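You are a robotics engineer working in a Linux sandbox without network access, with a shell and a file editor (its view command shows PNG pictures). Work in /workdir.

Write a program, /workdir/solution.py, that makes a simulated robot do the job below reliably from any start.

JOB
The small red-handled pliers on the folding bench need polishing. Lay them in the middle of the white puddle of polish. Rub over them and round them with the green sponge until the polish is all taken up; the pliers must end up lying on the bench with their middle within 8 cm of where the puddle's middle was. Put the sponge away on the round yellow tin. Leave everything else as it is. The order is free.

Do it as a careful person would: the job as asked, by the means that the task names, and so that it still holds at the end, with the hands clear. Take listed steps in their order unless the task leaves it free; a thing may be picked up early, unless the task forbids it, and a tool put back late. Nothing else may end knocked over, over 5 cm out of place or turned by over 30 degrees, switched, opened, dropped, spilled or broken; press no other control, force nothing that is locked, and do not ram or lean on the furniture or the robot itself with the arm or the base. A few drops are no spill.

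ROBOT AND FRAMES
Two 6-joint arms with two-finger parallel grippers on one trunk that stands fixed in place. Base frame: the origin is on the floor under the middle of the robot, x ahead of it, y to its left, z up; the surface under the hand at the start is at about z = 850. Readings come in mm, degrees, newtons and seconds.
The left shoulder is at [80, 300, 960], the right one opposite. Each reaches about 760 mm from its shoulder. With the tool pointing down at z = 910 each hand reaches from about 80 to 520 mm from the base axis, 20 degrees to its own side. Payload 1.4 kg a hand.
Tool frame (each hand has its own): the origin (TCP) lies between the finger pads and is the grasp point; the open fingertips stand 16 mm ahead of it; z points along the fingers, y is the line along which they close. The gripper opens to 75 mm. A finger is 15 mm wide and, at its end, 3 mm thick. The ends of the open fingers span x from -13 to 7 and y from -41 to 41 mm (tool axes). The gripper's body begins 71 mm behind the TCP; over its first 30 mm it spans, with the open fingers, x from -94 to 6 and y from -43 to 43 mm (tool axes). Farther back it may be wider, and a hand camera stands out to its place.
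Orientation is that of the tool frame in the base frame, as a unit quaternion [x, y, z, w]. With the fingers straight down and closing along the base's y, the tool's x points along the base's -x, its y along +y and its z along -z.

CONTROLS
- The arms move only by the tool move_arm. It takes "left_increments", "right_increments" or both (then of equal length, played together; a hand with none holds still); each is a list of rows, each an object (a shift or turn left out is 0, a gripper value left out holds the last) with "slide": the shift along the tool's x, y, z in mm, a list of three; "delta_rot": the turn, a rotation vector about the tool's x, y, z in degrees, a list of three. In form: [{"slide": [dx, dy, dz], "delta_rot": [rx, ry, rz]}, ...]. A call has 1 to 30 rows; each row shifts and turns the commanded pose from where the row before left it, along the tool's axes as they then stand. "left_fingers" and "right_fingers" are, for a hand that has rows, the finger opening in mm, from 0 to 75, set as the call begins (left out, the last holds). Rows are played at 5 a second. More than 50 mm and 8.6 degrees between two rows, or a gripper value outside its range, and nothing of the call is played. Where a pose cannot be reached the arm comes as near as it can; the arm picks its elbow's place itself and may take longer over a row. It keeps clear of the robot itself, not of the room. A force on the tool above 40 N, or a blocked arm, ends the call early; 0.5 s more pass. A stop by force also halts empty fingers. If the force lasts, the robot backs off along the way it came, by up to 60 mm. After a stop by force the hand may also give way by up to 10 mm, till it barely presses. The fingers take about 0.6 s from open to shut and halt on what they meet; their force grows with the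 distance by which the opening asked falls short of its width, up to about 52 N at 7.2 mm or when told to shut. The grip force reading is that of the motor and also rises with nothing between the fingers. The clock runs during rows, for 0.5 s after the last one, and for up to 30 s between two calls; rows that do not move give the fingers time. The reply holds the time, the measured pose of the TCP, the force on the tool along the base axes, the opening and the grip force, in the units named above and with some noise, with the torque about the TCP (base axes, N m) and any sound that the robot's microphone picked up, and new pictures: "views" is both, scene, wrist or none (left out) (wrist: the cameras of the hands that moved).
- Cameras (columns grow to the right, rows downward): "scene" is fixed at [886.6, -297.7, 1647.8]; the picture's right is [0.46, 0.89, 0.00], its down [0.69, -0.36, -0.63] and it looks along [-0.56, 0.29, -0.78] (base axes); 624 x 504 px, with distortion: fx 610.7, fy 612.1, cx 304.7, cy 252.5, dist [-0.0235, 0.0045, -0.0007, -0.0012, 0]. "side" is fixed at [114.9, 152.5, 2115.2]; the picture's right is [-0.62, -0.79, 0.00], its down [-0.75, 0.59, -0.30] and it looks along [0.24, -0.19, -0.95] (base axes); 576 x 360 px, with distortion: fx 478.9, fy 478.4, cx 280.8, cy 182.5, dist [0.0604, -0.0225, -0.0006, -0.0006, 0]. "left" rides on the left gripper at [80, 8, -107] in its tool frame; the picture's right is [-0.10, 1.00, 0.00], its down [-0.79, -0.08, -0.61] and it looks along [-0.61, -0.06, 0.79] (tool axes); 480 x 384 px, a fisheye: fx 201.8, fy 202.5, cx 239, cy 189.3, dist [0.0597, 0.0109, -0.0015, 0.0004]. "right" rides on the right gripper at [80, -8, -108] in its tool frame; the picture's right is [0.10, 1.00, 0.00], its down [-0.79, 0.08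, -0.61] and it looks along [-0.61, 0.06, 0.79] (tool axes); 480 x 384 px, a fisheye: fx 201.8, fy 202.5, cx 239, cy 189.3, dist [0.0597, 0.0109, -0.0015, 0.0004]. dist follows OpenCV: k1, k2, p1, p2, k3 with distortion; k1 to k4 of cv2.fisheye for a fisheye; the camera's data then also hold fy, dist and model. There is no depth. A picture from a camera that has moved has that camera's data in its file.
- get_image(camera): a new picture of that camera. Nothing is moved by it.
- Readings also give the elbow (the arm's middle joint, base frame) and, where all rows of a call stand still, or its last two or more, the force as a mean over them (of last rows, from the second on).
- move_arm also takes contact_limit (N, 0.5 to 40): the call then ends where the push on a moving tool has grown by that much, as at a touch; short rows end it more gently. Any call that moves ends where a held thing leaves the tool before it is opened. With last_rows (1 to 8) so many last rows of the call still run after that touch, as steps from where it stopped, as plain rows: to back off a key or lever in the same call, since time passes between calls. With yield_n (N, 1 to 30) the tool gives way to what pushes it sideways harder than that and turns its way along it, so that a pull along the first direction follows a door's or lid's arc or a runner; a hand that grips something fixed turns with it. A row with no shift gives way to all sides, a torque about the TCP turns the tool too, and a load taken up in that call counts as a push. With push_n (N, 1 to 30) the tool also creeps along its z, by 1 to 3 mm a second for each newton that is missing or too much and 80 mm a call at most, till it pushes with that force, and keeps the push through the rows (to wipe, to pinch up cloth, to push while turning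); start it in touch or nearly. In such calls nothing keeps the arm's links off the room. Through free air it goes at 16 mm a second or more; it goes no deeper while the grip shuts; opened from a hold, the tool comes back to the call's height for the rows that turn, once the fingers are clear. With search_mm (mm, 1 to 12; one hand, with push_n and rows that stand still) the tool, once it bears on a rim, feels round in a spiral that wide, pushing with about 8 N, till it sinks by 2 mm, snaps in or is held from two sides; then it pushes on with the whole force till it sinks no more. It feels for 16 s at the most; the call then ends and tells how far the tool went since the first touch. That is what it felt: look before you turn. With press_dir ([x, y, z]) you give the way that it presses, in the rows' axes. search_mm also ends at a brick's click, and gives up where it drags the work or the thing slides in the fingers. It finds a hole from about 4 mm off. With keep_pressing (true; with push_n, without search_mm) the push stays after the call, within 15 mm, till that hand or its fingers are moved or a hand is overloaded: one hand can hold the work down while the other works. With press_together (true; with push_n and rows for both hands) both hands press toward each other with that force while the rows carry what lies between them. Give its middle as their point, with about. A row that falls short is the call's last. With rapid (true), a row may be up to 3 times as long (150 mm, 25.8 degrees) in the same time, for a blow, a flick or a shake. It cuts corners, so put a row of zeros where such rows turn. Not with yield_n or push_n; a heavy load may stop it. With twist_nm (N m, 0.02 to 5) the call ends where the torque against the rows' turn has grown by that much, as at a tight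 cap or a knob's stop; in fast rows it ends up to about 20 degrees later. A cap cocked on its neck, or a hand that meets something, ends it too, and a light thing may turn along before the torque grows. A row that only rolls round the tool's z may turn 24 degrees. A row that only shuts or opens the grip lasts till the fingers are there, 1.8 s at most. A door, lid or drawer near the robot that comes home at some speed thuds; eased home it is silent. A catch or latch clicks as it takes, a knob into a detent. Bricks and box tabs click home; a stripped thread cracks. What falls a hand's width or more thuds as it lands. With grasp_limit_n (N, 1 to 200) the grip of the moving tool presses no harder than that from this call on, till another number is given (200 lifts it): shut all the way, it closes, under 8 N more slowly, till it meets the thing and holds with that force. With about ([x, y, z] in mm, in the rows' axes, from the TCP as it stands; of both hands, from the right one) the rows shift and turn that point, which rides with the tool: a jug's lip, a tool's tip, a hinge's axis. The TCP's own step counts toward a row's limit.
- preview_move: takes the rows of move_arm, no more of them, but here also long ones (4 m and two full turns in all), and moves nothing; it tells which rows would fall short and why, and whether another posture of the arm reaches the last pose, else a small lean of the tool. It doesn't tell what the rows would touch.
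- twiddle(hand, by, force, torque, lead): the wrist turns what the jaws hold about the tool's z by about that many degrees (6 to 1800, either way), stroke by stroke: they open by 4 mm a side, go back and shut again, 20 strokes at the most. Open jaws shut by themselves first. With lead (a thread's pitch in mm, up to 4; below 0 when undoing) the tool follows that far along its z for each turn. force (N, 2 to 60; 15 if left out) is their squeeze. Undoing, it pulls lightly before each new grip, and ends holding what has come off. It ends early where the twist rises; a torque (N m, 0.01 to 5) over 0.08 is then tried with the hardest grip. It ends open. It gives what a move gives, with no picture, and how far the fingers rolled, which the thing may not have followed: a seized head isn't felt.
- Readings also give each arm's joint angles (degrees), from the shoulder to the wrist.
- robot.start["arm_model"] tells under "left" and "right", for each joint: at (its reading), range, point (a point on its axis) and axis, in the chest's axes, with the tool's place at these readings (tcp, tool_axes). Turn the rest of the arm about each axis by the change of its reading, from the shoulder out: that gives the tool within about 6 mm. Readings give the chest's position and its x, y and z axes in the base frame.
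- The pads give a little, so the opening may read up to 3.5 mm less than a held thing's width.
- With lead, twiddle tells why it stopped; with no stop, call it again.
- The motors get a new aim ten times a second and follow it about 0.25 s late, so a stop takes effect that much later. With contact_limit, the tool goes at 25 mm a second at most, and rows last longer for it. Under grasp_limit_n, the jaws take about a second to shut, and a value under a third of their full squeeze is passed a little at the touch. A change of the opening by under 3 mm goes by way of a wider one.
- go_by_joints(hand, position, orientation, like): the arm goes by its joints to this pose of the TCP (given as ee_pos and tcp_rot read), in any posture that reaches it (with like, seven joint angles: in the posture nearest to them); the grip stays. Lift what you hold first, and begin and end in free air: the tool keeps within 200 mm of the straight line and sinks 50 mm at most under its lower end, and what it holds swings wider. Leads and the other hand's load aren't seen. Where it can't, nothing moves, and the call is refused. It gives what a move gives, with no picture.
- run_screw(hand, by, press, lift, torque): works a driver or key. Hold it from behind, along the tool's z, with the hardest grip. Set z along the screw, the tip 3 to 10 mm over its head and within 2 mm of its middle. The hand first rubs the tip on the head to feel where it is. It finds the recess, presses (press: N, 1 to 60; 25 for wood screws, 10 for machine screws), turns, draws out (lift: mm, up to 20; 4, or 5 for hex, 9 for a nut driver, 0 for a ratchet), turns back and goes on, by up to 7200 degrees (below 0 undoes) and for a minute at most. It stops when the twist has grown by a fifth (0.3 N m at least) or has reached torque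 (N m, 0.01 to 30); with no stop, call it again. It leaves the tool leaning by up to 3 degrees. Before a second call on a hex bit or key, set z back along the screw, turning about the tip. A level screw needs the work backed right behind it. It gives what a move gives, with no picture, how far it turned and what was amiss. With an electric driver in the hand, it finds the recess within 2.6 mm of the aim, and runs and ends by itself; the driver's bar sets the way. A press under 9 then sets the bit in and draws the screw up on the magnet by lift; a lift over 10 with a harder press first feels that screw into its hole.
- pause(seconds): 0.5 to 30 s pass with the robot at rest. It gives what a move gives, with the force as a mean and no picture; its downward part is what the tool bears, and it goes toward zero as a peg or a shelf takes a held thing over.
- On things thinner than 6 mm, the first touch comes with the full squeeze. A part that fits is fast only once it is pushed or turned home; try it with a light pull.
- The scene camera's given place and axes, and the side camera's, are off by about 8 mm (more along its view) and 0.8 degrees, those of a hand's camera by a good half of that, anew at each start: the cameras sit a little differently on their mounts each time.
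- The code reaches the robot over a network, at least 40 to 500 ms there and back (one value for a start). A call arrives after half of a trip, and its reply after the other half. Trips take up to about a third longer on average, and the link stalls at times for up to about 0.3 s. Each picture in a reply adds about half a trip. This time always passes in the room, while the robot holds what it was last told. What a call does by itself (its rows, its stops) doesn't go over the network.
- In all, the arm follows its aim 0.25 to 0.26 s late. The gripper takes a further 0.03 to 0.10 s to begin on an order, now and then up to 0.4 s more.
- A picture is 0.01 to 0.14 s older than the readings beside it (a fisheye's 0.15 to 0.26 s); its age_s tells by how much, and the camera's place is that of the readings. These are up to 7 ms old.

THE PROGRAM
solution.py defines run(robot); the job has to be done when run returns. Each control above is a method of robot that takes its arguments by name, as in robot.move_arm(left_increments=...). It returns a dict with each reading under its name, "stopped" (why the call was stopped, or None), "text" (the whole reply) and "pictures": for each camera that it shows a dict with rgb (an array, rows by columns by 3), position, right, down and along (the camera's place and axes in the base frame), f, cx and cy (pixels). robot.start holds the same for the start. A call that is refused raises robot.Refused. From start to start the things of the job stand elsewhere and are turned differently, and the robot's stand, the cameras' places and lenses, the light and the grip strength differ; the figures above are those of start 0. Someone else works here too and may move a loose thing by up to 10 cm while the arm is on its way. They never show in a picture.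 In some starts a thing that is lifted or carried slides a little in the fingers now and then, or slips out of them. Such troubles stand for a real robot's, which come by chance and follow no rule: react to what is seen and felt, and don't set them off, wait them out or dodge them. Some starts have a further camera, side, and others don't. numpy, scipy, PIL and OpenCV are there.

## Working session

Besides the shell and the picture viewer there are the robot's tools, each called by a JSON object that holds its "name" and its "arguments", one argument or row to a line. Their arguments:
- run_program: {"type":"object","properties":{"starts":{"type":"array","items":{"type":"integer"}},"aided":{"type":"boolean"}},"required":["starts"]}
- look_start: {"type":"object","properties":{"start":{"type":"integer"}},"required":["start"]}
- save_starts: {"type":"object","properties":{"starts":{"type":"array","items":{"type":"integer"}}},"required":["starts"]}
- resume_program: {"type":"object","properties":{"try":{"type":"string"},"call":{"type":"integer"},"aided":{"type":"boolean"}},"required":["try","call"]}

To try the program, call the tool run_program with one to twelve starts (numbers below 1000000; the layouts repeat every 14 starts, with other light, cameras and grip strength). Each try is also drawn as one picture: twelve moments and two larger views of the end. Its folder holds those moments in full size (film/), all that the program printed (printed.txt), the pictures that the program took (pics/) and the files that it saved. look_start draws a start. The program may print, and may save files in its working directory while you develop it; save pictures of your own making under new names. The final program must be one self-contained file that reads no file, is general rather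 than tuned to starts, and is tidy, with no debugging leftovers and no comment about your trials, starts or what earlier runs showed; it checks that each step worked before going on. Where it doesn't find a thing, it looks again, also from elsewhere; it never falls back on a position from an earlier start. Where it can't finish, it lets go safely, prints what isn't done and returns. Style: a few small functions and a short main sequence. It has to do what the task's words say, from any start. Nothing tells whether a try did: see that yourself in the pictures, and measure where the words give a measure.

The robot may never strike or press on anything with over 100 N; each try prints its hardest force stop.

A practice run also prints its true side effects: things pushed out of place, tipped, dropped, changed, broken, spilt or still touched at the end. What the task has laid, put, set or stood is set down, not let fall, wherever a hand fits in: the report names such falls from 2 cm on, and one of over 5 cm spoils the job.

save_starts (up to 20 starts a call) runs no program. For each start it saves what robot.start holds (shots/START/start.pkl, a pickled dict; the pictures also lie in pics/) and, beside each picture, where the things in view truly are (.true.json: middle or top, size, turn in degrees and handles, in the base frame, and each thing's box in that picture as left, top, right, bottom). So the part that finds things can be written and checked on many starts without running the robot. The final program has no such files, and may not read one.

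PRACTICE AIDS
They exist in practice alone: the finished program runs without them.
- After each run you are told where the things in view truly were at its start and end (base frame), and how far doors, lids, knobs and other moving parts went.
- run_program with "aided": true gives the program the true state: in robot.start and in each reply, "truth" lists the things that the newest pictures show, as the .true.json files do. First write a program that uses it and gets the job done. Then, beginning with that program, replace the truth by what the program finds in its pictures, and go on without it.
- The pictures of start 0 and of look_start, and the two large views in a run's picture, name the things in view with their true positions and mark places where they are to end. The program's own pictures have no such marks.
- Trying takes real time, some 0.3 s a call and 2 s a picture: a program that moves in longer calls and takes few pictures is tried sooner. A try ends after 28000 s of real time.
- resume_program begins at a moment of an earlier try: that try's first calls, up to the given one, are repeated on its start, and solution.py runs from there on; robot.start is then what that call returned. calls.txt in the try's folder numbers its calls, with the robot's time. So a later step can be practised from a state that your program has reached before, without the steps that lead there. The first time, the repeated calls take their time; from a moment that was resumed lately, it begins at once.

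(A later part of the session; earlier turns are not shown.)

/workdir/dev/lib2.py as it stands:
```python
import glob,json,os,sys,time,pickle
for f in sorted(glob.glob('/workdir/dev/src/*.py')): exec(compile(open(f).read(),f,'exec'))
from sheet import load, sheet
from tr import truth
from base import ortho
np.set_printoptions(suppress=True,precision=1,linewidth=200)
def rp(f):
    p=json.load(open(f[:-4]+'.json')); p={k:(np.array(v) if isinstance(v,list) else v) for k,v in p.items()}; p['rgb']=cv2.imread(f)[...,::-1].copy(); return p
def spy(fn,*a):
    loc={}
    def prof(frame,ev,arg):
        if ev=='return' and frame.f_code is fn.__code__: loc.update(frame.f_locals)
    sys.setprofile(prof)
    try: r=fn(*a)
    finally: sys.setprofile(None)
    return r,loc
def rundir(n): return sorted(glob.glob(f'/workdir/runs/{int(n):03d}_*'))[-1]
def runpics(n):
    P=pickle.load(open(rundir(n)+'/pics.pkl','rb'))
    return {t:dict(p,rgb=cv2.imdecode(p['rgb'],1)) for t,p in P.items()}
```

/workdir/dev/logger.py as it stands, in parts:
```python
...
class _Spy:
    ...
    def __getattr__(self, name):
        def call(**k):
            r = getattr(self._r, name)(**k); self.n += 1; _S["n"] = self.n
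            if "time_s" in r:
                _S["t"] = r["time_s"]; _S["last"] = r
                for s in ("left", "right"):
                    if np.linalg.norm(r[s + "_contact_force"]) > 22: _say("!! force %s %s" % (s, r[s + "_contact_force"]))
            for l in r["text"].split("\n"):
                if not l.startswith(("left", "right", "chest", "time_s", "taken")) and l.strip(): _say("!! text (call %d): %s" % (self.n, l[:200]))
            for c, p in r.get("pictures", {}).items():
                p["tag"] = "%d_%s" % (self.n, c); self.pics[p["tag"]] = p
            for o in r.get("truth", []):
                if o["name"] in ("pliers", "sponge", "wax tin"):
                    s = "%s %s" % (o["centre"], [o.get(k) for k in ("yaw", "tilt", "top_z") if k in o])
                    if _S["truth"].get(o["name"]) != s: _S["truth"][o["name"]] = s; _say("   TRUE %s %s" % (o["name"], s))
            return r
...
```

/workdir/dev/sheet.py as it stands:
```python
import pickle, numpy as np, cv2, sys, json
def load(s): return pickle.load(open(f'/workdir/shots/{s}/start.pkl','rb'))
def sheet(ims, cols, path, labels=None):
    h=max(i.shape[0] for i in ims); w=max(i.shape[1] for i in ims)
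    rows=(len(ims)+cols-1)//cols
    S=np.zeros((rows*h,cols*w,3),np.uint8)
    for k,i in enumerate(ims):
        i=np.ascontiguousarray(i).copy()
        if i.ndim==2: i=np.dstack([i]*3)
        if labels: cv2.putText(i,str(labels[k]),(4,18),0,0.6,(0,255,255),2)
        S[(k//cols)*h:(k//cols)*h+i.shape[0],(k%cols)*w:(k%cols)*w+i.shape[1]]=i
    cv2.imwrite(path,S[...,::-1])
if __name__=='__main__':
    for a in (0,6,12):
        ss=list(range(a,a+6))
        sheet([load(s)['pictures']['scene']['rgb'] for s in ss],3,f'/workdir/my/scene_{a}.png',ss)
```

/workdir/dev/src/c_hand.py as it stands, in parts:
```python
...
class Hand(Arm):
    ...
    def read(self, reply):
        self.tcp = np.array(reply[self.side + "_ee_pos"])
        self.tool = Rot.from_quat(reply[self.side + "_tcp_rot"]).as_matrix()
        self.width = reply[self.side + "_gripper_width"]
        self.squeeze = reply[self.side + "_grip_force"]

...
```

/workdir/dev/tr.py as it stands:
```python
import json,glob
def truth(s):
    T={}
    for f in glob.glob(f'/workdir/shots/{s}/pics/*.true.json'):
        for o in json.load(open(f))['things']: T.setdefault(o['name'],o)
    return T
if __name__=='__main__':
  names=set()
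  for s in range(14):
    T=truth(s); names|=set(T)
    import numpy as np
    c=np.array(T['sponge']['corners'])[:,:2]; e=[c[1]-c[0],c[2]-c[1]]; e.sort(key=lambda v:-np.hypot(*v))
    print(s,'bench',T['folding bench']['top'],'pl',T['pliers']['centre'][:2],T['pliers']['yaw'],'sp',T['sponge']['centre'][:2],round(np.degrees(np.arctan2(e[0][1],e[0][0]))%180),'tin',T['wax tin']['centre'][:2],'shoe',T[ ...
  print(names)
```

```bash
cd /workdir/dev; cat > lg.sh <<'EOF'
#!/bin/bash
# lg.sh RUN START pattern width
grep -v "${3:-move \|settle \|locate\|park}" /workdir/runs/$(printf %03d $1)_start$2/log.txt | sed -e 's/\.0\b//g' -e 's/\. / /g' -e 's/  */ /g' -e 's/\[ /[/g' -e 's/ \]/]/g' -e 's/ -> None |//' | cut -c1-${4:-170}
EOF
python3 - <<'EOF'
s=open('/workdir/dev/lib2.py').read()
s=s.replace('''def rundir(n): return sorted(glob.glob(f'/workdir/runs/{int(n):03d}_*'))[-1]
def runpics(n):
    P=pickle.load(open(rundir(n)+''','''def rundir(n,s='*'): return sorted(glob.glob(f'/workdir/runs/{int(n):03d}_start{s}'))[-1]
def runpics(n,s='*'):
    P=pickle.load(open(rundir(n,s)+''')
open('/workdir/dev/lib2.py','w').write(s)
EOF
./lg.sh 10 0 "settle \|locate\|park\|look " 150
```

```text
0/0/0 survey 
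1/2/2 TRUE pliers [454, -261, 858] [3, 1]
1/2/2 TRUE sponge [462, 93, 866] [882]
1/2/2 TRUE wax tin [687, 18, 859] [64, 0]
1/2/2 move right aim [279.9 -299.9 985 0 10 0] lag [2.4 1.5 0.8] w 74.9 sq 0.1 F [3.2, -0.7, 2.1]
2/4/5 move left aim [279.9 300.1 985 0 10 0] lag [0 -0.7 -1.9] w 74.9 sq 0.2 F [1, 0.6, 1.3]
3/4/7 find_puddle <3_scene> -> [558.3 -174.8 850]
6/4/12 find_pliers <6_scene> -> ([440.6 -267 858],3.2,0.2)
7/4/14 find_sponge <7_scene> -> ([452.7 76 865.8],152.6,rot[-0.4 -1.7 -0])
8/9/18 move right aim [558.3 -174.8 965 14.1 28 0] lag [0.8 -1.4 4.2] w 74.9 sq 0 F [-7.6, -2.1, -2.7]
9/10/19 move right aim [558.3 -174.8 930 14.1 28 0] lag [1.1 -0.7 1.9] w 74.9 sq 0 F [3.3, 1.6, 1.4]
10/11/22 find_puddle <10_right> -> [572.3 -153.4 850]
11/13/24 move right aim [572.3 -153.4 900 16 28 0] lag [-1.8 -2.8 0.7] w 74.9 sq 0.1 F [-5.5, -2, -0.9]
12/14/26 find_puddle <12_right> -> [570.9 -154.9 850]
12/14/26 find_puddle <4_scene> -> [558.1 -174.7 850]
12/14/27 find_puddle <5_side> -> [563.2 -152.4 850]
12/14/27 lay_pliers 
13/14/29 find_pliers <13_scene> -> ([453 -247 858.],3.2,0.2)
13/14/29 plan_pliers [453 -247 858.] 3.2 0.2
13/14/29 plan_pliers -> ((9.8,7,0,30,0),[570.9 -154.9 858],48.3)
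13/14/29 take_pliers (9.8,7,0,30,0) [453 -247 858.] 3.2
14/18/33 move right aim [443.2 -247.6 965 3.2 30 0] lag [2.4 3.1 -4.6] w 74.9 sq 0 F [4.5, -0.1, 2.2]
15/19/35 move right aim [443.2 -247.6 935 3.2 30 0] lag [3.3 2.7 4.1] w 74.9 sq 0 F [0.4, 0.3, 2.6]
16/20/37 find_pliers <16_right> -> ([456.9 -250 858],2.4,0)
17/21/39 move right aim [447 -250.4 907 2.4 30 0] lag [2.3 3.1 2.4] w 74.9 sq 0 F [-0.1, 0.6, 1.4]
18/22/42 find_pliers <18_right> -> ([455.2 -250.9 858],2.1,0)
19/23/43 move right aim [445.3 -251.3 892 2.1 30 0] lag [1.5 2.7 2.8] w 74.9 sq 0.1 F [0.5, 0, 2.4]
20/24/44 move right aim [444.2 -253.4 889.8 2.1 30 0] lag [0.9 2.7 1.7] w 74.9 sq 0 F [1.2, 0.8, 1.7]
21/26/45 move right aim [444.4 -253.9 870.3 2.1 30 0] lag [1.3 3.9 3.4] w 74.9 sq 0.1 F [3.3, -0.3, 0.8]
22/27/48 move right aim [444.1 -255.2 851.6 2.1 30 0] lag [2.3 4.9 16.9] w 74.9 sq 0.1 F [-2.4, -0.3, 11.9]
22/27/48 touch_down right [445.3 -251.3 865] aim [444.1 -255.2 851.6 2.1 30 0] lag [2.3 4.9 16.9] w 74.9 sq 0.1 F [-2.4, -0.3, 11.9]
23/29/51 TRUE pliers [454, -252, 858] [5, 1]
23/29/51 fingers right 0 aim [444.1 -255.2 851.6 2.1 30 0] lag [3.4 9.4 16.5] w 48.8 sq 35 F [-1.7, 1.4, 9.8]
23/29/51 carry_pliers [570.9 -154.9 858] 48.3
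24/31/53 TRUE pliers [446, -256, 888] [4, 3]
24/31/53 move right aim [447.5 -245.8 913.1 2.1 30 0] lag [-7.9 -0.4 -13] w 48.8 sq 35.5 F [-0.6, -1.2, -3.9]
25/34/58 TRUE pliers [573, -168, 887] [49, 3]
25/34/58 move right aim [564.4 -162.2 904.1 48.3 30 0] lag [-3.4 -4.3 -4.8] w 48.8 sq 35.4 F [-7.1, -1.8, -3.2]
26/35/60 TRUE pliers [576, -164, 866] [49, 3]
26/35/60 move right aim [567.7 -157.9 879.9 48.3 30 0] lag [-2.7 -3.9 -1.2] w 48.8 sq 35.6 F [0.5, -1, -0.4]
27/36/62 TRUE pliers [577, -163, 858] [49, 1]
27/36/62 move right aim [567.1 -158.4 862.3 48.3 30 0] lag [-1.3 -3.5 7.3] w 48.8 sq 35.4 F [7.1, 0.1, 5.5]
27/36/62 touch_down right [564.4 -162.2 868.1] aim [567.1 -158.4 862.3 48.3 30 0] lag [-1.3 -3.5 7.3] w 48.8 sq 35.4 F [7.1, 0.1, 5.5]
27/36/62 let_go right
28/38/65 TRUE pliers [577, -164, 858] [49, 1]
28/38/65 fingers right 75 aim [567.1 -158.4 862.3 48.3 30 0] lag [3.5 -3.7 8.2] w 74.9 sq 0.1 F [5.9, -0.7, 4.7]
29/40/67 move right aim [570.6 -162.1 935.5 48.3 30 0] lag [-2.3 -1.2 -5.7] w 74.9 sq 0.1 F [-3.7, -0.5, -3]
30/41/69 find_pliers <30_right> -> ([572.3 -153.3 858],47.7,0)
31/44/72 move right aim [279.9 -299.9 985 0 10 0] lag [3.6 0.6 -1.9] w 74.9 sq 0 F [2.2, -0.4, 0.9]
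31/44/72 lay_pliers -> ([572.3 -153.3 858],47.7)
31/44/72 rub_pliers 
31/44/72 take_both 
31/44/72 take_sponge 
32/44/74 find_sponge <32_scene> -> ([465.3 95.8 865.8],-27.2,rot[-0.4 -1.7 -0])
33/44/76 find_tin <33_scene> -> [690 18 868.]
33/44/76 plan_sponge [465.3 95.8 865.8] -27.2 [690 18 868.]
33/44/76 plan_sponge -> ((20,8,0,49,0),-27.2)
34/48/78 move left aim [447.5 104.9 965 -27.2 49 0] lag [-0.7 3.5 1.2] w 74.9 sq 0.1 F [0.6, 0.1, 1.3]
35/49/79 move left aim [447.5 104.9 948.8 -27.2 49 0] lag [1 2 5.] w 74.9 sq 0.1 F [0.1, 0, 1.5]
36/50/81 find_sponge <36_left> -> ([473.1 86.5 869.6],-26.7,rot[2.8 -3.5 0.1])
37/52/83 move left aim [455.2 95.5 907 -26.7 49 0] lag [1.1 0.2 5.5] w 74.9 sq 0 F [0.2, 0.3, 3.2]
38/52/85 find_sponge <38_left> -> ([466.3 82.9 872.1],153.8,rot[0.1 0.3 -0])
39/54/87 move left aim [448.3 91.7 905 -26.2 49 0] lag [1.1 1.7 1.8] w 74.9 sq 0.1 F [1, -0.5, 0.9]
40/55/89 find_sponge <40_left> -> ([466.6 82.9 872.4],-26.1,rot[-0.2 0.3 0])
41/56/90 move left aim [447.5 90.2 896.3 -26.2 49 0] lag [0.9 0.6 4.5] w 74.9 sq 0 F [0.5, 0.5, 2.3]
42/57/93 move left aim [447.8 91.1 886.5 -26.2 49 0] lag [0.5 -0.4 5.3] w 74.9 sq 0.1 F [-0.7, 0.9, 2.1]
43/58/94 move left aim [448.1 92.1 876.7 -26.2 49 0] lag [-0.4 -0.4 4.8] w 74.9 sq 0 F [-0.3, 0.1, 2.1]
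44/59/96 move left aim [449 92.1 869.2 -26.2 49 0] lag [1.8 -2.2 6.4] w 74.9 sq 0 F [-0.4, 0.2, 2.3]
45/62/102 TRUE sponge [463, 90, 867] [884]
45/62/102 fingers left 28 aim [449 92.1 869.2 -26.2 49 0] lag [4 -3.4 8.2] w 30 sq 13.4 F [-1, 1.3, 2.1]
45/62/102 draw_sponge_back 
46/64/108 TRUE sponge [467, -36, 904] [921]
46/64/108 move left aim [458 -41 916 -41.7 49 0] lag [-1.1 1.1 0.5] w 30 sq 12.7 F [-4, 3.7, -0.7]
46/64/108 lay_pliers 
47/64/109 find_pliers <47_scene> -> ([572 -154.6 858],49.5,0)
47/64/109 lay_pliers -> ([572 -154.6 858],49.5)
47/64/109 take_pliers (48,7,0,35,0) [572 -154.6 858] 49.5
48/68/116 TRUE sponge [467, -37, 904] [921]
48/68/116 move right aim [540.9 -191.1 965 49.5 35 0] lag [-1.5 -2.1 1.3] w 74.9 sq 0.1 F [-10.6, -0.4, -3.6]
49/69/119 move right aim [540.9 -191.1 935 49.5 35 0] lag [0.8 -1 5.8] w 74.9 sq 0 F [1.2, 1.3, 2.1]
50/70/122 TRUE sponge [467, -37, 904] [922]
50/70/122 find_pliers <50_right> -> ([576.8 -149.7 858],47.6,0.4)
51/71/126 move right aim [544.5 -185.1 907 47.6 35 0] lag [0.5 -2.2 7.2] w 74.9 sq 0.2 F [2.3, 0.9, 1.6]
52/72/129 find_pliers <52_right> -> ([578.8 -147.7 858],47.4,0.2)
53/73/131 move right aim [546.3 -183 892 47.4 35 0] lag [-0.1 -2.3 6.2] w 74.9 sq 0.1 F [-1.7, -0.5, 2.1]
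54/74/134 move right aim [546.3 -181.1 887 47.4 35 0] lag [0.5 -2.5 6.9] w 74.9 sq 0 F [0.4, 0.5, 2.8]
55/76/137 move right aim [545.8 -180.5 865.1 47.4 35 0] lag [1 -1.4 7.4] w 74.9 sq 0 F [0.3, -0.4, 1.4]
56/77/141 move right aim [545.2 -181.6 847.6 47.4 35 0] lag [2.6 -0.4 21.7] w 74.9 sq 0.2 F [2.5, -1.4, 9]
56/77/141 touch_down right [546.3 -183 865] aim [545.2 -181.6 847.6 47.4 35 0] lag [2.6 -0.4 21.7] w 74.9 sq 0.2 F [2.5, -1.4, 9]
57/79/146 TRUE pliers [573, -159, 858] [50, 1]
57/79/146 fingers right 0 aim [545.2 -181.6 847.6 47.4 35 0] lag [0.2 2.6 21.1] w 53.4 sq 35.2 F [1.4, -0.8, 8.4]
57/79/146 rub ((30,0),(72,0),(30,0),(72,0),(45,0)) 16
58/81/152 !! text (call 58): stops so far: 1, the hardest at 40 N
58/81/152 !! text (call 58): stopped in row 6 (left hand): the force on the tool passed its limit at 40 N (the readings are from after the stop) (hand
58/81/152 TRUE pliers [575, -161, 858] [49, 1]
58/81/152 TRUE sponge [551, -92, 896] [914]
58/81/152 !! move: the left hand was stopped in row 6 (left hand): the force on the tool passed its limit at 40 N (the readings are from after the sto
58/81/152 stand_back 
58/81/152 draw_sponge_back 
59/83/158 !! text (call 59): stops so far: 1, the hardest at 40 N
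59/83/158 TRUE sponge [469, -35, 901] [919]
59/83/158 move left aim [458 -41 916 -41.7 49 0] lag [1.3 2 -1.6] w 30 sq 13.2 F [4.4, -3.6, 0.3]
59/83/158 retire right
59/83/158 let_go right
60/85/162 !! text (call 60): stops so far: 1, the hardest at 40 N
60/85/162 fingers right 75 aim [545.2 -181.6 847.6 47.4 35 0] lag [1.7 0.9 22.8] w 74.9 sq 0.1 F [-1.4, -0.4, 0.6]
61/87/167 !! text (call 61): stops so far: 1, the hardest at 40 N
61/87/167 TRUE sponge [469, -36, 901] [919]
61/87/167 move right aim [546.9 -180.7 935.4 47.4 35 0] lag [-1.8 -0.3 10.5] w 74.9 sq 0.1 F [-1.1, 0.5, -1.6]
62/90/176 !! text (call 62): stops so far: 1, the hardest at 40 N
62/90/176 move right aim [279.9 -299.9 985 0 10 0] lag [3.4 1 17.6] w 74.9 sq 0.1 F [3.9, 0.3, 3.3]
62/90/176 rub_pliers 
62/90/176 take_both 
62/90/176 lay_pliers 
63/90/178 find_pliers <63_scene> -> ([570.2 -152.5 858],49.4,0.1)
63/90/178 lay_pliers -> ([570.2 -152.5 858],49.4)
63/90/178 take_pliers (48,7,0,35,0) [570.2 -152.5 858] 49.4
64/93/187 !! text (call 64): stops so far: 1, the hardest at 40 N
64/93/187 move right aim [538.9 -189 965 49.4 35 0] lag [-1.4 -2.8 21.8] w 74.9 sq 0.1 F [-6.3, 0.1, -1.8]
65/95/190 !! text (call 65): stops so far: 1, the hardest at 40 N
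65/95/190 move right aim [538.9 -189 935 49.4 35 0] lag [-0.7 -1.7 25.6] w 74.9 sq 0 F [1.2, -0.2, 0.7]
66/96/194 !! text (call 66): stops so far: 1, the hardest at 40 N
66/96/194 move right aim [539.5 -187.6 914.5 49.4 35 0] lag [2 -2.6 27.7] w 74.9 sq 0.1 F [-1, -0.2, 1.5]
67/97/197 !! text (call 67): stops so far: 1, the hardest at 40 N
67/97/198 find_pliers <67_right> -> ([575.7 -144.9 858],48.1,0.3)
68/98/200 !! text (call 68): stops so far: 1, the hardest at 40 N
68/98/200 move right aim [543.6 -180.7 907 48.1 35 0] lag [1.2 -1.7 27.8] w 74.9 sq 0.1 F [-0.3, -1.2, 0.5]
69/100/204 !! text (call 69): stops so far: 1, the hardest at 40 N
69/100/204 move right aim [542.6 -179.3 884.8 48.1 35 0] lag [2.8 -0.5 28.2] w 74.9 sq 0 F [0.5, -0.1, 1.9]
70/101/207 !! text (call 70): stops so far: 1, the hardest at 40 N
70/101/207 find_pliers <70_right> -> ([576.7 -144.5 858],47.8,0.3)
71/102/210 !! text (call 71): stops so far: 1, the hardest at 40 N
71/102/210 TRUE sponge [468, -36, 901] [919]
71/102/210 move right aim [544.5 -180.1 892 47.8 35 0] lag [0.9 0.2 23] w 74.9 sq 0.2 F [-5.6, -0.9, -1.8]
72/103/214 !! text (call 72): stops so far: 1, the hardest at 40 N
72/103/214 move right aim [543.8 -180.2 873.6 47.8 35 0] lag [4.8 0.3 29] w 74.9 sq 0 F [-0.8, -0.7, 1.9]
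73/104/216 !! text (call 73): stops so far: 1, the hardest at 40 N
73/104/216 move right aim [540.6 -180.4 865.1 47.8 35 0] lag [2.3 0.8 23.7] w 74.9 sq 0 F [1.2, -0.7, 0.7]
74/106/220 !! text (call 74): stops so far: 1, the hardest at 40 N
74/106/220 move right aim [542.2 -180.9 848.3 47.8 35 0] lag [4 2.1 30.1] w 74.9 sq 0 F [0.2, -1, 1.6]
75/107/223 !! text (call 75): stops so far: 1, the hardest at 40 N
75/107/223 move right aim [540.5 -182.1 824.9 47.8 35 0] lag [4.6 2.8 43.8] w 74.9 sq 0.1 F [2.6, -1.8, 9]
75/107/223 touch_down right [544.5 -180.1 865] aim [540.5 -182.1 824.9 47.8 35 0] lag [4.6 2.8 43.8] w 74.9 sq 0.1 F [2.6, -1.8, 9]
76/109/230 !! text (call 76): stops so far: 1, the hardest at 40 N
76/109/230 TRUE pliers [573, -159, 858] [49, 1]
76/109/230 fingers right 0 aim [540.5 -182.1 824.9 47.8 35 0] lag [4.6 3.6 43.6] w 53.8 sq 35.7 F [-2.4, -2.3, 7.4]
76/109/230 rub ((30,0),(72,0),(30,0),(72,0),(45,0)) 16
77/111/236 !! text (call 77): stops so far: 1, the hardest at 40 N
77/111/236 TRUE pliers [578, -166, 858] [48, 1]
77/111/236 TRUE sponge [587, -114, 913] [931]
77/111/236 move left aim [575.9 -119.2 916 -41.7 49 0] lag [1.7 1.2 11] w 30 sq 13.1 F [-9.2, 7.9, -1.5]
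78/117/254 !! text (call 78): stops so far: 1, the hardest at 40 N
78/117/254 TRUE pliers [578, -165, 858] [48, 1]
78/117/254 TRUE sponge [596, -98, 904] [922]
78/117/254 move left aim [582.7 -105.5 924 -41.7 49 0] lag [2.6 1.5 -4.7] w 30 sq 13.2 F [4.2, -3.8, 0.2]
78/117/254 rub ((55,78),(15,78),(55,78))
79/118/259 !! text (call 79): stops so far: 1, the hardest at 40 N
79/118/259 TRUE sponge [597, -99, 905] [923]
79/118/259 move left aim [587.3 -103.7 916 -41.7 49 0] lag [0.3 0.1 3.3] w 30 sq 12.7 F [4.1, -1.9, 1.4]
80/125/281 !! text (call 80): stops so far: 1, the hardest at 40 N
80/125/281 TRUE pliers [579, -165, 858] [48, 1]
80/125/281 TRUE sponge [601, -93, 896] [914]
81/126/285 !! text (call 81): stops so far: 1, the hardest at 40 N
81/126/285 TRUE sponge [598, -91, 898] [916]
81/126/285 move left aim [585.7 -102.5 924 -41.7 49 0] lag [1.3 4.8 -10.9] w 30 sq 13.2 F [-1.3, 0, -2]
81/126/285 rub ((55,-78),(15,-78),(55,-78))
82/128/290 !! text (call 82): stops so far: 1, the hardest at 40 N
82/128/290 TRUE sponge [542, -49, 895] [913]
82/128/290 move left aim [534.3 -48.6 916 -41.7 49 0] lag [-0.6 -2.4 -7] w 30 sq 12.7 F [4.7, -4.1, 0.4]
83/133/304 !! text (call 83): stops so far: 1, the hardest at 40 N
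83/133/304 TRUE sponge [541, -47, 902] [921]
83/133/304 move left aim [534.3 -48.6 924 -41.7 49 0] lag [-1.6 -0.3 -8.1] w 30 sq 13.3 F [0.2, 0.6, -2.4]
83/133/304 wipe_up 
83/133/304 take_both 
83/133/304 draw_sponge_back 
84/134/311 !! text (call 84): stops so far: 1, the hardest at 40 N
84/134/311 TRUE sponge [469, -39, 897] [915]
84/134/311 move left aim [458 -41 916 -41.7 49 0] lag [0.8 -1.1 -4.9] w 30 sq 12.8 F [4, -3.3, -0.6]
84/134/311 carry_pliers [605 -279 850.] 48.3
85/136/317 !! text (call 85): stops so far: 1, the hardest at 40 N
85/136/317 TRUE pliers [567, -162, 900] [49, 5]
85/136/317 move right aim [545.1 -178.5 913.5 47.8 35 0] lag [-5.6 -2.3 2.5] w 53.8 sq 36.3 F [-0.3, 0.7, -4.5]
86/138/324 !! text (call 86): stops so far: 1, the hardest at 40 N
86/138/324 TRUE pliers [595, -295, 900] [50, 4]
86/138/324 move right aim [573.1 -314.8 904.5 48.3 35 0] lag [-4.8 -2 10.5] w 53.8 sq 35.9 F [-5.4, 1.2, -3.4]
87/140/330 !! text (call 87): stops so far: 1, the hardest at 40 N
87/140/330 TRUE pliers [602, -294, 866] [50, 4]
87/140/330 move right aim [577.9 -312.8 865 48.3 35 0] lag [-2.9 -1.3 16.2] w 53.8 sq 36 F [1.4, -0.3, 0.4]
88/141/335 !! text (call 88): stops so far: 1, the hardest at 40 N
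88/141/335 TRUE pliers [603, -294, 858] [49, 1]
88/141/335 move right aim [576 -313.6 845.3 48.3 35 0] lag [-0.5 -0.9 24.3] w 53.8 sq 35.8 F [7.2, -2, 4.1]
88/141/335 touch_down right [573.1 -314.8 868.5] aim [576 -313.6 845.3 48.3 35 0] lag [-0.5 -0.9 24.3] w 53.8 sq 35.8 F [7.2, -2, 4.1]
88/141/335 polish_left 
89/144/342 !! text (call 89): stops so far: 1, the hardest at 40 N
89/144/342 TRUE sponge [569, -134, 920] [938]
89/144/342 move left aim [555.2 -140.9 922 -41.7 49 0] lag [1.4 1 12] w 30 sq 12.4 F [-5.6, 6.6, -1]
90/144/346 !! text (call 90): stops so far: 1, the hardest at 40 N
90/144/346 find_polish <90_left> arr(280, 500) -> arr(1079, 2)
90/144/346 polish_left -> arr(1079, 2)
90/144/346 rub arr(8, 2)
91/146/349 !! text (call 91): stops so far: 1, the hardest at 40 N
91/146/349 TRUE sponge [569, -134, 915] [933]
91/146/349 move left aim [556 -141.6 916 -41.7 49 0] lag [0.7 0.9 13.6] w 30 sq 13.5 F [1, -0.6, 1.6]
92/152/367 !! text (call 92): stops so far: 1, the hardest at 40 N
92/152/367 TRUE sponge [560, -164, 869] [889]
93/157/380 !! text (call 93): stops so far: 1, the hardest at 40 N
93/157/380 TRUE sponge [571, -128, 915] [933]
93/157/380 move left aim [554.5 -140.2 924 -41.7 49 0] lag [3.9 5.7 6] w 30 sq 12.4 F [-3.5, 4.6, -1.9]
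93/157/380 polish_left 
94/159/383 !! text (call 94): stops so far: 1, the hardest at 40 N
94/159/383 TRUE sponge [573, -130, 920] [938]
94/159/383 move left aim [555.2 -140.9 922 -41.7 49 0] lag [4.5 4.3 12.3] w 30 sq 12.5 F [-2.5, 2.1, 1]
95/160/387 !! text (call 95): stops so far: 1, the hardest at 40 N
95/160/387 find_polish <95_left> arr(280, 500) -> arr(51, 2)
95/160/387 polish_left -> arr(51, 2)
95/160/387 rub arr(8, 2)
96/161/390 !! text (call 96): stops so far: 1, the hardest at 40 N
96/161/390 TRUE sponge [551, -154, 911] [929]
96/161/390 move left aim [539.5 -160 916 -41.7 49 0] lag [-0.7 0.5 10.5] w 30 sq 13 F [1, -1.2, 2.5]
97/168/409 !! text (call 97): stops so far: 1, the hardest at 40 N
97/168/409 TRUE sponge [539, -186, 870] [889]
98/173/423 !! text (call 98): stops so far: 1, the hardest at 40 N
98/173/423 TRUE sponge [555, -149, 905] [924]
98/173/423 move left aim [538.1 -158.6 924 -41.7 49 0] lag [3.1 2.9 -2.5] w 30 sq 13.2 F [6, -5.4, 0.1]
98/173/423 polish_left 
99/174/427 !! text (call 99): stops so far: 1, the hardest at 40 N
99/174/427 TRUE sponge [564, -137, 902] [920]
99/174/427 move left aim [555.2 -140.9 922 -41.7 49 0] lag [-1.6 -0.1 -4.7] w 30 sq 12.2 F [5.2, -5.6, 0.4]
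100/175/431 !! text (call 100): stops so far: 1, the hardest at 40 N
100/175/431 find_polish <100_left> arr(280, 500) -> []
100/175/431 polish_left -> []
100/175/431 draw_sponge_back 
101/177/437 !! text (call 101): stops so far: 1, the hardest at 40 N
101/177/437 TRUE sponge [466, -42, 898] [916]
101/177/437 move left aim [458 -41 916 -41.7 49 0] lag [-1.4 -1.9 -4.2] w 30 sq 12.7 F [3.5, -4.6, 0.1]
103/177/440 carry_pliers [570.9 -154.9 850] 48.3
104/179/445 !! text (call 104): stops so far: 1, the hardest at 40 N
104/179/445 TRUE pliers [600, -294, 904] [50, 2]
104/179/445 move right aim [575.5 -314.5 913.5 48.3 35 0] lag [-3.3 -1.4 4.5] w 53.4 sq 35.1 F [-3, 1.3, -3.7]
105/182/451 !! text (call 105): stops so far: 1, the hardest at 40 N
105/182/451 TRUE pliers [560, -172, 896] [50, 2]
105/182/451 TRUE sponge [466, -41, 898] [916]
105/182/451 move right aim [539 -190.7 904.5 48.3 35 0] lag [-6.3 -1.8 5.8] w 53.4 sq 35.6 F [5.8, 0.3, -1]
106/183/455 !! text (call 106): stops so far: 1, the hardest at 40 N
106/183/455 TRUE pliers [567, -171, 874] [50, 0]
106/183/455 move right aim [545.3 -188.9 869.7 48.3 35 0] lag [-5.9 -1.7 17.3] w 53.4 sq 35.7 F [0.7, -0.4, -0.8]
107/185/459 !! text (call 107): stops so far: 1, the hardest at 40 N
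107/185/459 TRUE pliers [568, -171, 858] [49, 1]
107/185/459 move right aim [544.8 -189.1 844.2 48.3 35 0] lag [-4.4 -1.2 25.4] w 53.4 sq 35.6 F [2.5, -0.6, 4.7]
107/185/459 touch_down right [539 -190.7 868.5] aim [544.8 -189.1 844.2 48.3 35 0] lag [-4.4 -1.2 25.4] w 53.4 sq 35.6 F [2.5, -0.6, 4.7]
107/185/459 rub ((30,0),(72,0),(30,0)) 16
108/187/463 !! text (call 108): stops so far: 1, the hardest at 40 N
108/187/463 TRUE sponge [585, -118, 914] [932]
108/187/463 move left aim [575.9 -119.2 916 -41.7 49 0] lag [-1.3 -2.5 12.1] w 30 sq 12.8 F [-9.1, 8.2, -2.1]
109/191/476 !! text (call 109): stops so far: 1, the hardest at 40 N
109/191/476 TRUE pliers [573, -171, 858] [49, 0]
109/191/476 TRUE sponge [589, -111, 915] [933]
109/191/476 move left aim [574.4 -117.9 924 -41.7 49 0] lag [1.9 1.4 5] w 30 sq 12.7 F [-8.2, 7.5, -1.4]
109/191/476 stand_back 
109/191/476 draw_sponge_back 
110/193/481 !! text (call 110): stops so far: 1, the hardest at 40 N
110/193/481 TRUE sponge [471, -38, 899] [918]
110/193/481 move left aim [458 -41 916 -41.7 49 0] lag [1.8 0.2 -3.1] w 30 sq 12.9 F [4.4, -2.4, 0.8]
110/193/481 retire right
110/193/481 let_go right
111/194/485 !! text (call 111): stops so far: 1, the hardest at 40 N
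111/194/485 TRUE pliers [573, -171, 858] [49, 1]
111/194/485 fingers right 75 aim [544.8 -189.1 844.2 48.3 35 0] lag [4.7 -2.5 26.4] w 74.5 sq 0 F [3, -0.2, 4.1]
112/197/490 !! text (call 112): stops so far: 1, the hardest at 40 N
112/197/490 move right aim [549.5 -191.6 935.6 48.3 35 0] lag [0.6 -1.6 9.4] w 74.5 sq 0.1 F [-0.6, 0.4, -2.3]
113/200/498 !! text (call 113): stops so far: 1, the hardest at 40 N
113/200/498 TRUE sponge [471, -38, 899] [917]
113/200/498 move right aim [279.9 -299.9 985 0 10 0] lag [3.8 0 16.4] w 74.5 sq 0 F [1.2, 1.4, 0]
113/200/498 put_sponge_away 
114/200/501 find_tin <114_scene> -> [690 18 868.]
115/203/508 !! text (call 115): stops so far: 1, the hardest at 40 N
115/203/508 TRUE sponge [633, -50, 916] [935]
115/203/508 move left aim [623.1 -48.6 922 -24.1 49 0] lag [-2.2 -5.4 8.7] w 30 sq 13.7 F [-10.6, 6.4, -1.9]
116/203/511 !! text (call 116): stops so far: 1, the hardest at 40 N
116/203/512 find_tin <116_left> -> None
117/205/517 !! text (call 117): stops so far: 1, the hardest at 40 N
117/205/517 TRUE sponge [679, 33, 916] [934]
117/205/517 move left aim [666.3 28.6 916 -24.1 49 0] lag [1.5 -0.8 13.6] w 30 sq 13 F [4.7, -1.8, -0.2]
118/207/520 !! text (call 118): stops so far: 1, the hardest at 40 N
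118/207/520 TRUE sponge [677, 34, 887] [906]
118/207/520 move left aim [665 29.3 905.1 -24.1 49 0] lag [0.7 0.3 -3.4] w 30 sq 12.6 F [6.9, -3.7, 0.7]
119/208/523 !! text (call 119): stops so far: 1, the hardest at 40 N
119/208/523 TRUE sponge [678, 33, 906] [924]
119/208/523 move left aim [665.5 28.5 916.6 -24.1 49 0] lag [1.5 0.2 3.2] w 30 sq 13.1 F [-3.6, 1.2, -1]
120/210/526 !! text (call 120): stops so far: 1, the hardest at 40 N
120/210/526 TRUE sponge [684, 31, 892] [910]
120/210/526 move left aim [670.2 26 895.8 -24.1 49 0] lag [1.4 -1.1 9.2] w 30 sq 13 F [-8.8, 3.8, -0.5]
121/211/530 !! text (call 121): stops so far: 1, the hardest at 40 N
121/211/530 TRUE sponge [688, 29, 886] [903]
121/211/530 move left aim [670.4 27.2 881.8 -24.1 49 0] lag [6.6 -3.3 15.6] w 30 sq 13.3 F [7.6, -3.1, 2.3]
121/211/530 touch_down left [671.7 26.2 892] aim [670.4 27.2 881.8 -24.1 49 0] lag [6.6 -3.3 15.6] w 30 sq 13.3 F [7.6, -3.1, 2.3]
121/211/530 let_go left
122/213/535 !! text (call 122): stops so far: 1, the hardest at 40 N
122/213/535 TRUE sponge [686, 27, 884] [900]
122/213/535 TRUE wax tin [686, 16, 859] [65, 0]
122/213/535 fingers left 75 aim [670.4 27.2 881.8 -24.1 49 0] lag [5.4 -3 13] w 74.5 sq 0.2 F [5.7, -2.7, 2]
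123/215/539 !! text (call 123): stops so far: 1, the hardest at 40 N
123/215/539 move left aim [653.9 34 959.8 -24.1 49 0] lag [0.6 -0.4 1.1] w 74.5 sq 0.1 F [5.5, -2.5, 0.1]
124/215/540 !! text (call 124): stops so far: 1, the hardest at 40 N
124/215/541 find_sponge <124_left> 18 -> ([690 13.9 889.2],153.5,rot[-1.3 7.1 0.1])
125/220/544 !! text (call 125): stops so far: 1, the hardest at 40 N
125/220/544 move left aim [279.9 300.1 985 0 10 0] lag [1.8 -0.5 3.4] w 74.5 sq 0 F [2.9, -1.2, 1.1]
126/220/545 find_sponge <126_scene> 18 -> ([687.9 29.5 883.7],-23.4,rot[-0.3 -0.2 -0])
126/220/545 check_pliers 
127/220/546 find_pliers <127_scene> -> ([568 -162.3 858],49.2,0.3)
127/220/546 retire left
127/220/546 retire right
```

View /workdir/runs/010_start0/film.png

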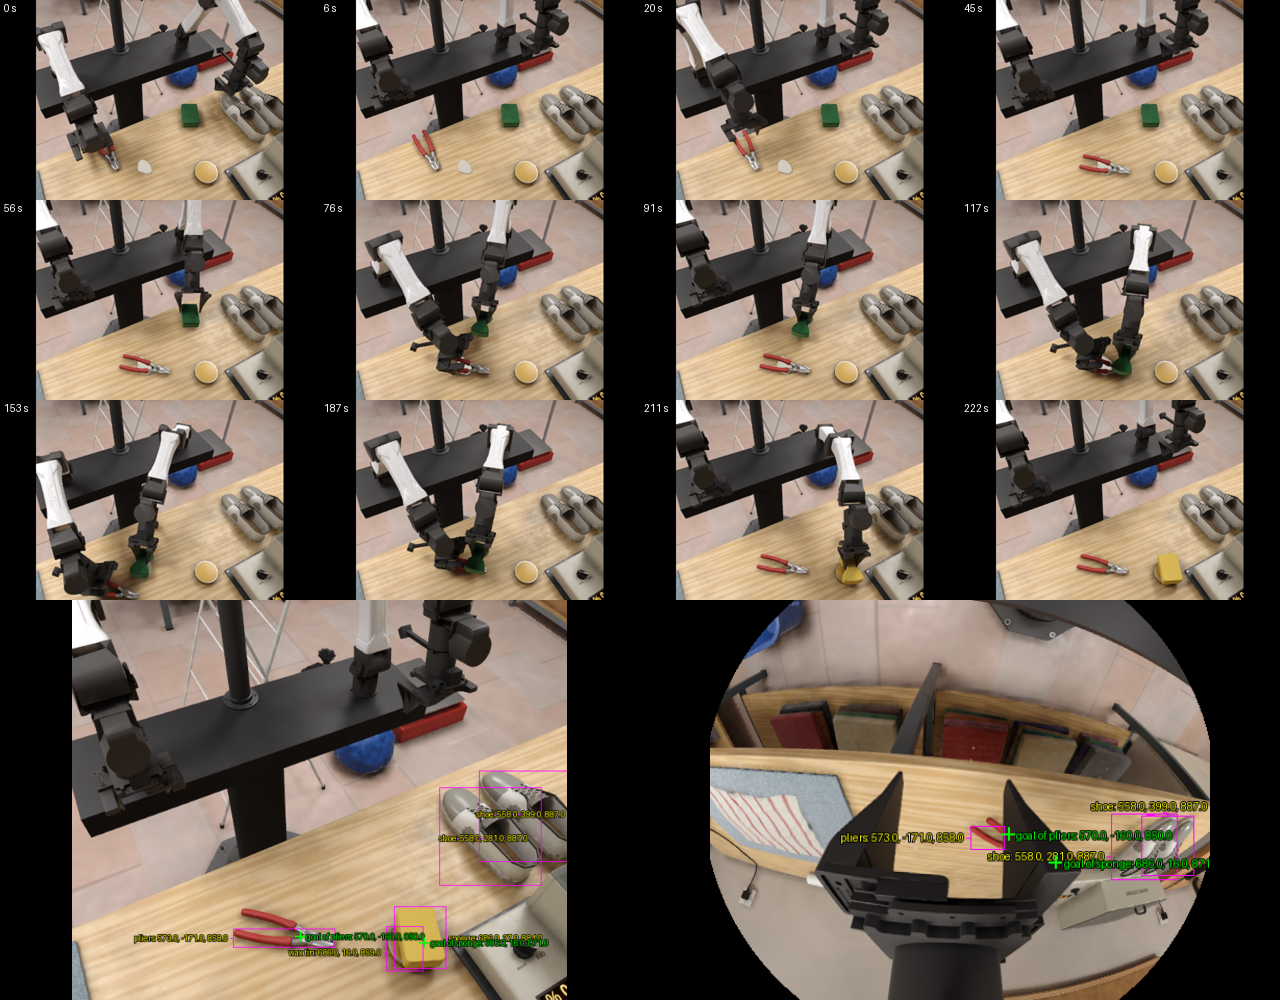

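```bash
cd /workdir/dev; sed -i 's/"time_s", "taken")/"time_s", "taken", "stops so far")/' logger.py; ./lg.sh 10 1 "stops so\|settle \|locate\|park\|look \|move \|touch_down\|TRUE sponge\|retire\|draw_sp\|let_go\|polish_left" 150 | head -150
```

```text
0/0/0 survey 
1/2/3 TRUE pliers [404, -184, 858] [-166, 1]
1/2/3 TRUE wax tin [594, 300, 859] [160, 0]
3/5/9 find_puddle <3_scene> -> [539.1 -15.6 850]
6/5/14 find_pliers <6_scene> -> ([428 -197.1 858],-166.5,0)
7/5/15 find_sponge <7_scene> -> ([492.7 149.9 865.8],79.6,rot[-0.6 -0.1 -0])
10/12/26 find_puddle <10_right> -> [534 12.2 850]
12/15/31 find_puddle <12_right> -> [532.2 10.8 850]
12/15/31 find_puddle <4_scene> -> [539.4 -15.7 850]
12/15/31 find_puddle <5_side> -> [531.7 -3.7 850]
12/15/31 lay_pliers 
13/15/34 find_pliers <13_scene> -> ([420.9 -170.4 858],-166.8,0)
13/15/34 plan_pliers [420.9 -170.4 858] -166.8 0
13/15/34 plan_pliers -> ((10,7,180,30,0),[426.9 -168.2 858],-65.2)
13/15/34 take_pliers (10,7,180,30,0) [420.9 -170.4 858] -166.8
16/22/42 find_pliers <16_right> -> ([430.9 -181 858],-165.3,2.4)
17/23/44 TRUE pliers [460, -223, 858] [155, 1]
18/24/46 TRUE pliers [467, -225, 858] [152, 1]
18/24/46 find_pliers <18_right> -> ([483.1 -229.9 858],152.3,9.5)
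18/24/46 !! take_pliers: the pliers are not where they were seen
18/24/46 stand_back 
19/27/49 lay_pliers 
20/27/52 find_pliers <20_scene> -> None
21/27/53 find_pliers <21_side> -> ([477 -214.3 858],149.3,6.2)
21/27/53 plan_pliers [477 -214.3 858] 149.3 6.2
21/27/53 plan_pliers -> ((3.8,7,180,20,0),[481.1 -213.5 858],-73.4)
21/27/53 take_pliers (3.8,7,180,20,0) [477 -214.3 858] 149.3
24/33/61 find_pliers <24_right> -> ([474.7 -232.5 858],151,7)
26/35/64 find_pliers <26_right> -> ([474 -235.9 858],150.7,7.6)
30/42/71 TRUE pliers [469, -221, 858] [152, 1]
30/42/71 fingers right 0 aim [476.8 -239.2 848.6 -29.3 20 0] lag [5.5 5.4 22.4] w 52.7 sq 34.1 F [-2.2, 0.1, 7.7]
30/42/71 carry_pliers [481.1 -213.5 858] -73.4
31/44/74 TRUE pliers [465, -223, 898] [152, 4]
32/50/80 TRUE pliers [475, -238, 893] [-73, 5]
33/51/82 TRUE pliers [477, -236, 870] [-73, 5]
34/53/84 TRUE pliers [476, -235, 860] [-73, 5]
35/54/85 TRUE pliers [476, -235, 858] [-73, 1]
35/54/85 fingers right 75 aim [478.4 -206.1 862.9 106.6 20 0] lag [-5.4 -4.8 9.9] w 74.5 sq 0.1 F [5.4, -0.8, 6]
37/57/90 find_pliers <37_right> -> ([490.9 -219.5 858],-71.1,0.9)
37/57/90 plan_pliers [490.9 -219.5 858] -71.1 0.9
37/57/90 plan_pliers -> ((9.1,7,0,30,0),[532.2 10.8 858],58.5)
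37/57/90 take_pliers (9.1,7,0,30,0) [490.9 -219.5 858] -71.1
41/68/100 find_pliers <41_right> -> ([486.8 -226.5 858],-71.3,0)
43/70/103 find_pliers <43_right> -> ([485.7 -229.3 858],-71.6,0.2)
47/77/110 TRUE pliers [482, -233, 858] [-71, 1]
47/77/110 fingers right 0 aim [483.2 -221.9 854.2 -71.6 30 0] lag [3.6 2.3 15.2] w 48.4 sq 37.9 F [0, 1.1, 4.9]
47/77/110 carry_pliers [532.2 10.8 858] 58.5
48/79/112 TRUE pliers [481, -233, 899] [-72, 2]
49/84/118 TRUE pliers [532, -15, 880] [57, 7]
50/86/120 TRUE pliers [537, -9, 861] [57, 6]
51/87/122 TRUE pliers [546, -3, 858] [57, 3]
52/89/124 TRUE pliers [546, -3, 858] [57, 1]
52/89/124 fingers right 75 aim [528.8 8.7 860.8 58.5 30 0] lag [2.6 2.4 17.4] w 74.9 sq 0 F [0.2, -0.1, 4.4]
54/92/129 find_pliers <54_right> -> ([578.8 52.1 858],57.9,3.5)
54/92/129 plan_pliers [578.8 52.1 858] 57.9 3.5
54/92/129 plan_pliers -> ((6.5,7,0,40,0),[532.2 10.8 858],58.5)
54/92/129 take_pliers (6.5,7,0,40,0) [578.8 52.1 858] 57.9
56/95/132 find_pliers <56_right> -> ([573.9 42.4 858],56.7,2.9)
58/98/136 find_pliers <58_right> -> ([564.3 38.9 858],58.3,2.7)
62/105/144 TRUE pliers [553, -8, 858] [50, 1]
62/105/144 fingers right 0 aim [562.6 32.2 849 58.3 40 0] lag [6.2 2.5 30.5] w 28.1 sq 36.3 F [-1.3, -1.4, 5.9]
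62/105/144 carry_pliers [532.2 10.8 858] 58.5
63/107/146 TRUE pliers [540, -15, 877] [51, 15]
64/109/148 TRUE pliers [525, -24, 892] [52, 27]
65/110/151 TRUE pliers [515, -32, 892] [51, 26]
66/112/154 TRUE pliers [515, -33, 864] [53, 6]
67/114/156 TRUE pliers [514, -34, 858] [54, 1]
68/116/158 TRUE pliers [514, -35, 858] [54, 1]
68/116/158 fingers right 75 aim [530.4 3.5 872.3 58.5 40 0] lag [-14.8 12.3 10.2] w 74.2 sq 0.1 F [-1.5, 0.4, 4.2]
70/119/163 find_pliers <70_right> -> ([528.6 2.5 858],54.6,1)
71/123/167 lay_pliers -> ([528.6 2.5 858],54.6)
71/123/167 rub_pliers 
71/123/167 take_both 
71/123/167 take_sponge 
72/123/169 find_sponge <72_scene> -> ([485.6 176.3 865.8],79.8,rot[-0.6 -0.1 -0])
73/123/170 find_tin <73_scene> -> [607 319 868.]
73/123/170 plan_sponge [485.6 176.3 865.8] 79.8 [607 319 868.]
73/123/170 plan_sponge -> ((6,8,0,35,0),259.8)
76/131/179 find_sponge <76_left> -> ([475.6 145.8 858.3],75.4,rot[1.4 -2.8 0])
78/134/185 find_sponge <78_left> -> ([472.9 144 862.1],75.5,rot[-0 -0.2 -0])
83/141/199 !! text (call 83): stopped in row 3 (left hand): the held thing left the tool; the commanded pose is now the measured one
84/143/203 fingers left 28 aim [474.9 149.7 878.8 -104.4 35.5 0.3] lag [0.1 0 0] w 30.1 sq 11.1 F [1, -0.1, 0.6]
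85/147/212 lay_pliers 
86/147/215 find_pliers <86_scene> -> ([520 -10.6 858],55,0.1)
86/147/215 plan_pliers [520 -10.6 858] 55 0.1
86/147/215 plan_pliers -> ((9.9,7,0,30,0),[532.2 10.8 858],58.5)
86/147/215 take_pliers (9.9,7,0,30,0) [520 -10.6 858] 55
89/154/232 find_pliers <89_right> -> ([520.2 -6.2 858],56,0.7)
91/156/240 find_pliers <91_right> -> ([522.1 -0.1 858],55.6,1)
96/164/259 TRUE pliers [518, -39, 858] [49, 1]
96/164/259 fingers right 0 aim [512.2 -8.5 845.9 55.6 30 0] lag [10.3 0.5 29.8] w 43 sq 37.4 F [-4.7, -3.6, 6.2]
96/164/259 carry_pliers [532.2 10.8 858] 58.5
97/166/264 TRUE pliers [514, -38, 899] [50, 3]
98/167/267 TRUE pliers [520, -34, 887] [52, 4]
99/169/271 TRUE pliers [524, -27, 871] [52, 3]
100/171/275 TRUE pliers [523, -27, 859] [52, 2]
101/172/279 TRUE pliers [522, -27, 858] [52, 1]
101/172/279 fingers right 75 aim [526.4 4.9 867 58.5 30 0] lag [-8.4 4.5 11.4] w 74.7 sq 0 F [-0.9, 1.3, 5]
103/175/289 find_pliers <103_right> -> ([537 7.9 858],54,1.1)
104/179/299 lay_pliers -> ([537 7.9 858],54)
104/179/299 take_pliers (48,7,0,35,0) [537 7.9 858] 54
107/185/317 find_pliers <107_right> -> ([534.7 10.3 858],54.4,1.3)
109/187/325 find_pliers <109_right> -> ([536.1 15.2 858],54.7,1.7)
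114/195/346 TRUE pliers [530, -33, 858] [47, 1]
114/195/346 fingers right 0 aim [506.1 -23.7 843.6 54.7 35 0] lag [9.3 -0.8 32.9] w 50 sq 38.1 F [-4.7, -3, 8.3]
114/195/346 rub ((30,0),(72,0),(30,0),(72,0),(45,0)) 16
115/197/352 TRUE pliers [539, -38, 858] [43, 2]
116/203/366 TRUE pliers [540, -38, 858] [42, 2]
116/203/366 rub ((55,78),(15,78),(55,78))
117/204/370 TRUE pliers [548, -38, 859] [45, 2]
118/207/378 TRUE pliers [547, -37, 859] [45, 2]
118/207/378 rub ((55,-78),(15,-78),(55,-78))
119/209/386 TRUE pliers [530, -15, 858] [51, 0]
120/214/405 TRUE pliers [534, -22, 858] [50, 0]
120/214/405 wipe_up 
120/214/405 take_both 
121/215/410 TRUE pliers [533, -21, 858] [50, 0]
121/215/410 carry_pliers [587.8 -105.3 850] 58.5
122/217/416 TRUE pliers [521, -31, 898] [50, 6]
123/220/423 TRUE pliers [568, -147, 886] [53, 7]
124/221/428 TRUE pliers [572, -146, 868] [53, 6]
125/222/432 TRUE pliers [574, -145, 859] [53, 4]
127/226/443 find_polish <127_left> arr(280, 500) -> arr(326, 2)
127/226/443 rub arr(8, 2)
129/233/463 TRUE pliers [574, -145, 859] [53, 3]
132/240/485 find_polish <132_left> arr(280, 500) -> arr(323, 2)
132/240/485 rub arr(8, 2)
137/252/521 find_polish <137_left> arr(280, 500) -> arr(267, 2)
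137/252/521 rub arr(8, 2)
142/264/557 find_polish <142_left> arr(280, 500) -> arr(301, 2)
142/264/557 rub arr(8, 2)
145/273/584 TRUE pliers [574, -145, 859] [53, 4]
146/274/586 TRUE pliers [574, -145, 859] [53, 3]
147/275/590 find_polish <147_left> arr(280, 500) -> arr(264, 2)
147/275/590 rub arr(8, 2)
149/283/610 TRUE pliers [573, -145, 859] [53, 3]
150/288/623 TRUE pliers [573, -145, 859] [53, 4]
152/290/628 find_polish <152_left> arr(280, 500) -> arr(342, 2)
152/290/628 rub arr(8, 2)
154/294/639 TRUE pliers [573, -145, 859] [53, 3]
155/300/651 TRUE pliers [573, -145, 859] [53, 4]
157/302/658 find_polish <157_left> arr(280, 500) -> arr(335, 2)
160/303/665 carry_pliers [532.2 10.8 850] 58.5
161/305/670 TRUE pliers [569, -146, 894] [53, 5]
162/307/676 TRUE pliers [535, -87, 877] [48, 7]
167/312/693 rub ((30,0),(72,0),(30,0)) 16
169/314/701 stand_back 
170/315/705 TRUE pliers [534, -87, 876] [48, 7]
171/317/710 TRUE pliers [535, -86, 860] [48, 2]
172/319/715 TRUE pliers [532, -84, 858] [45, 1]
```

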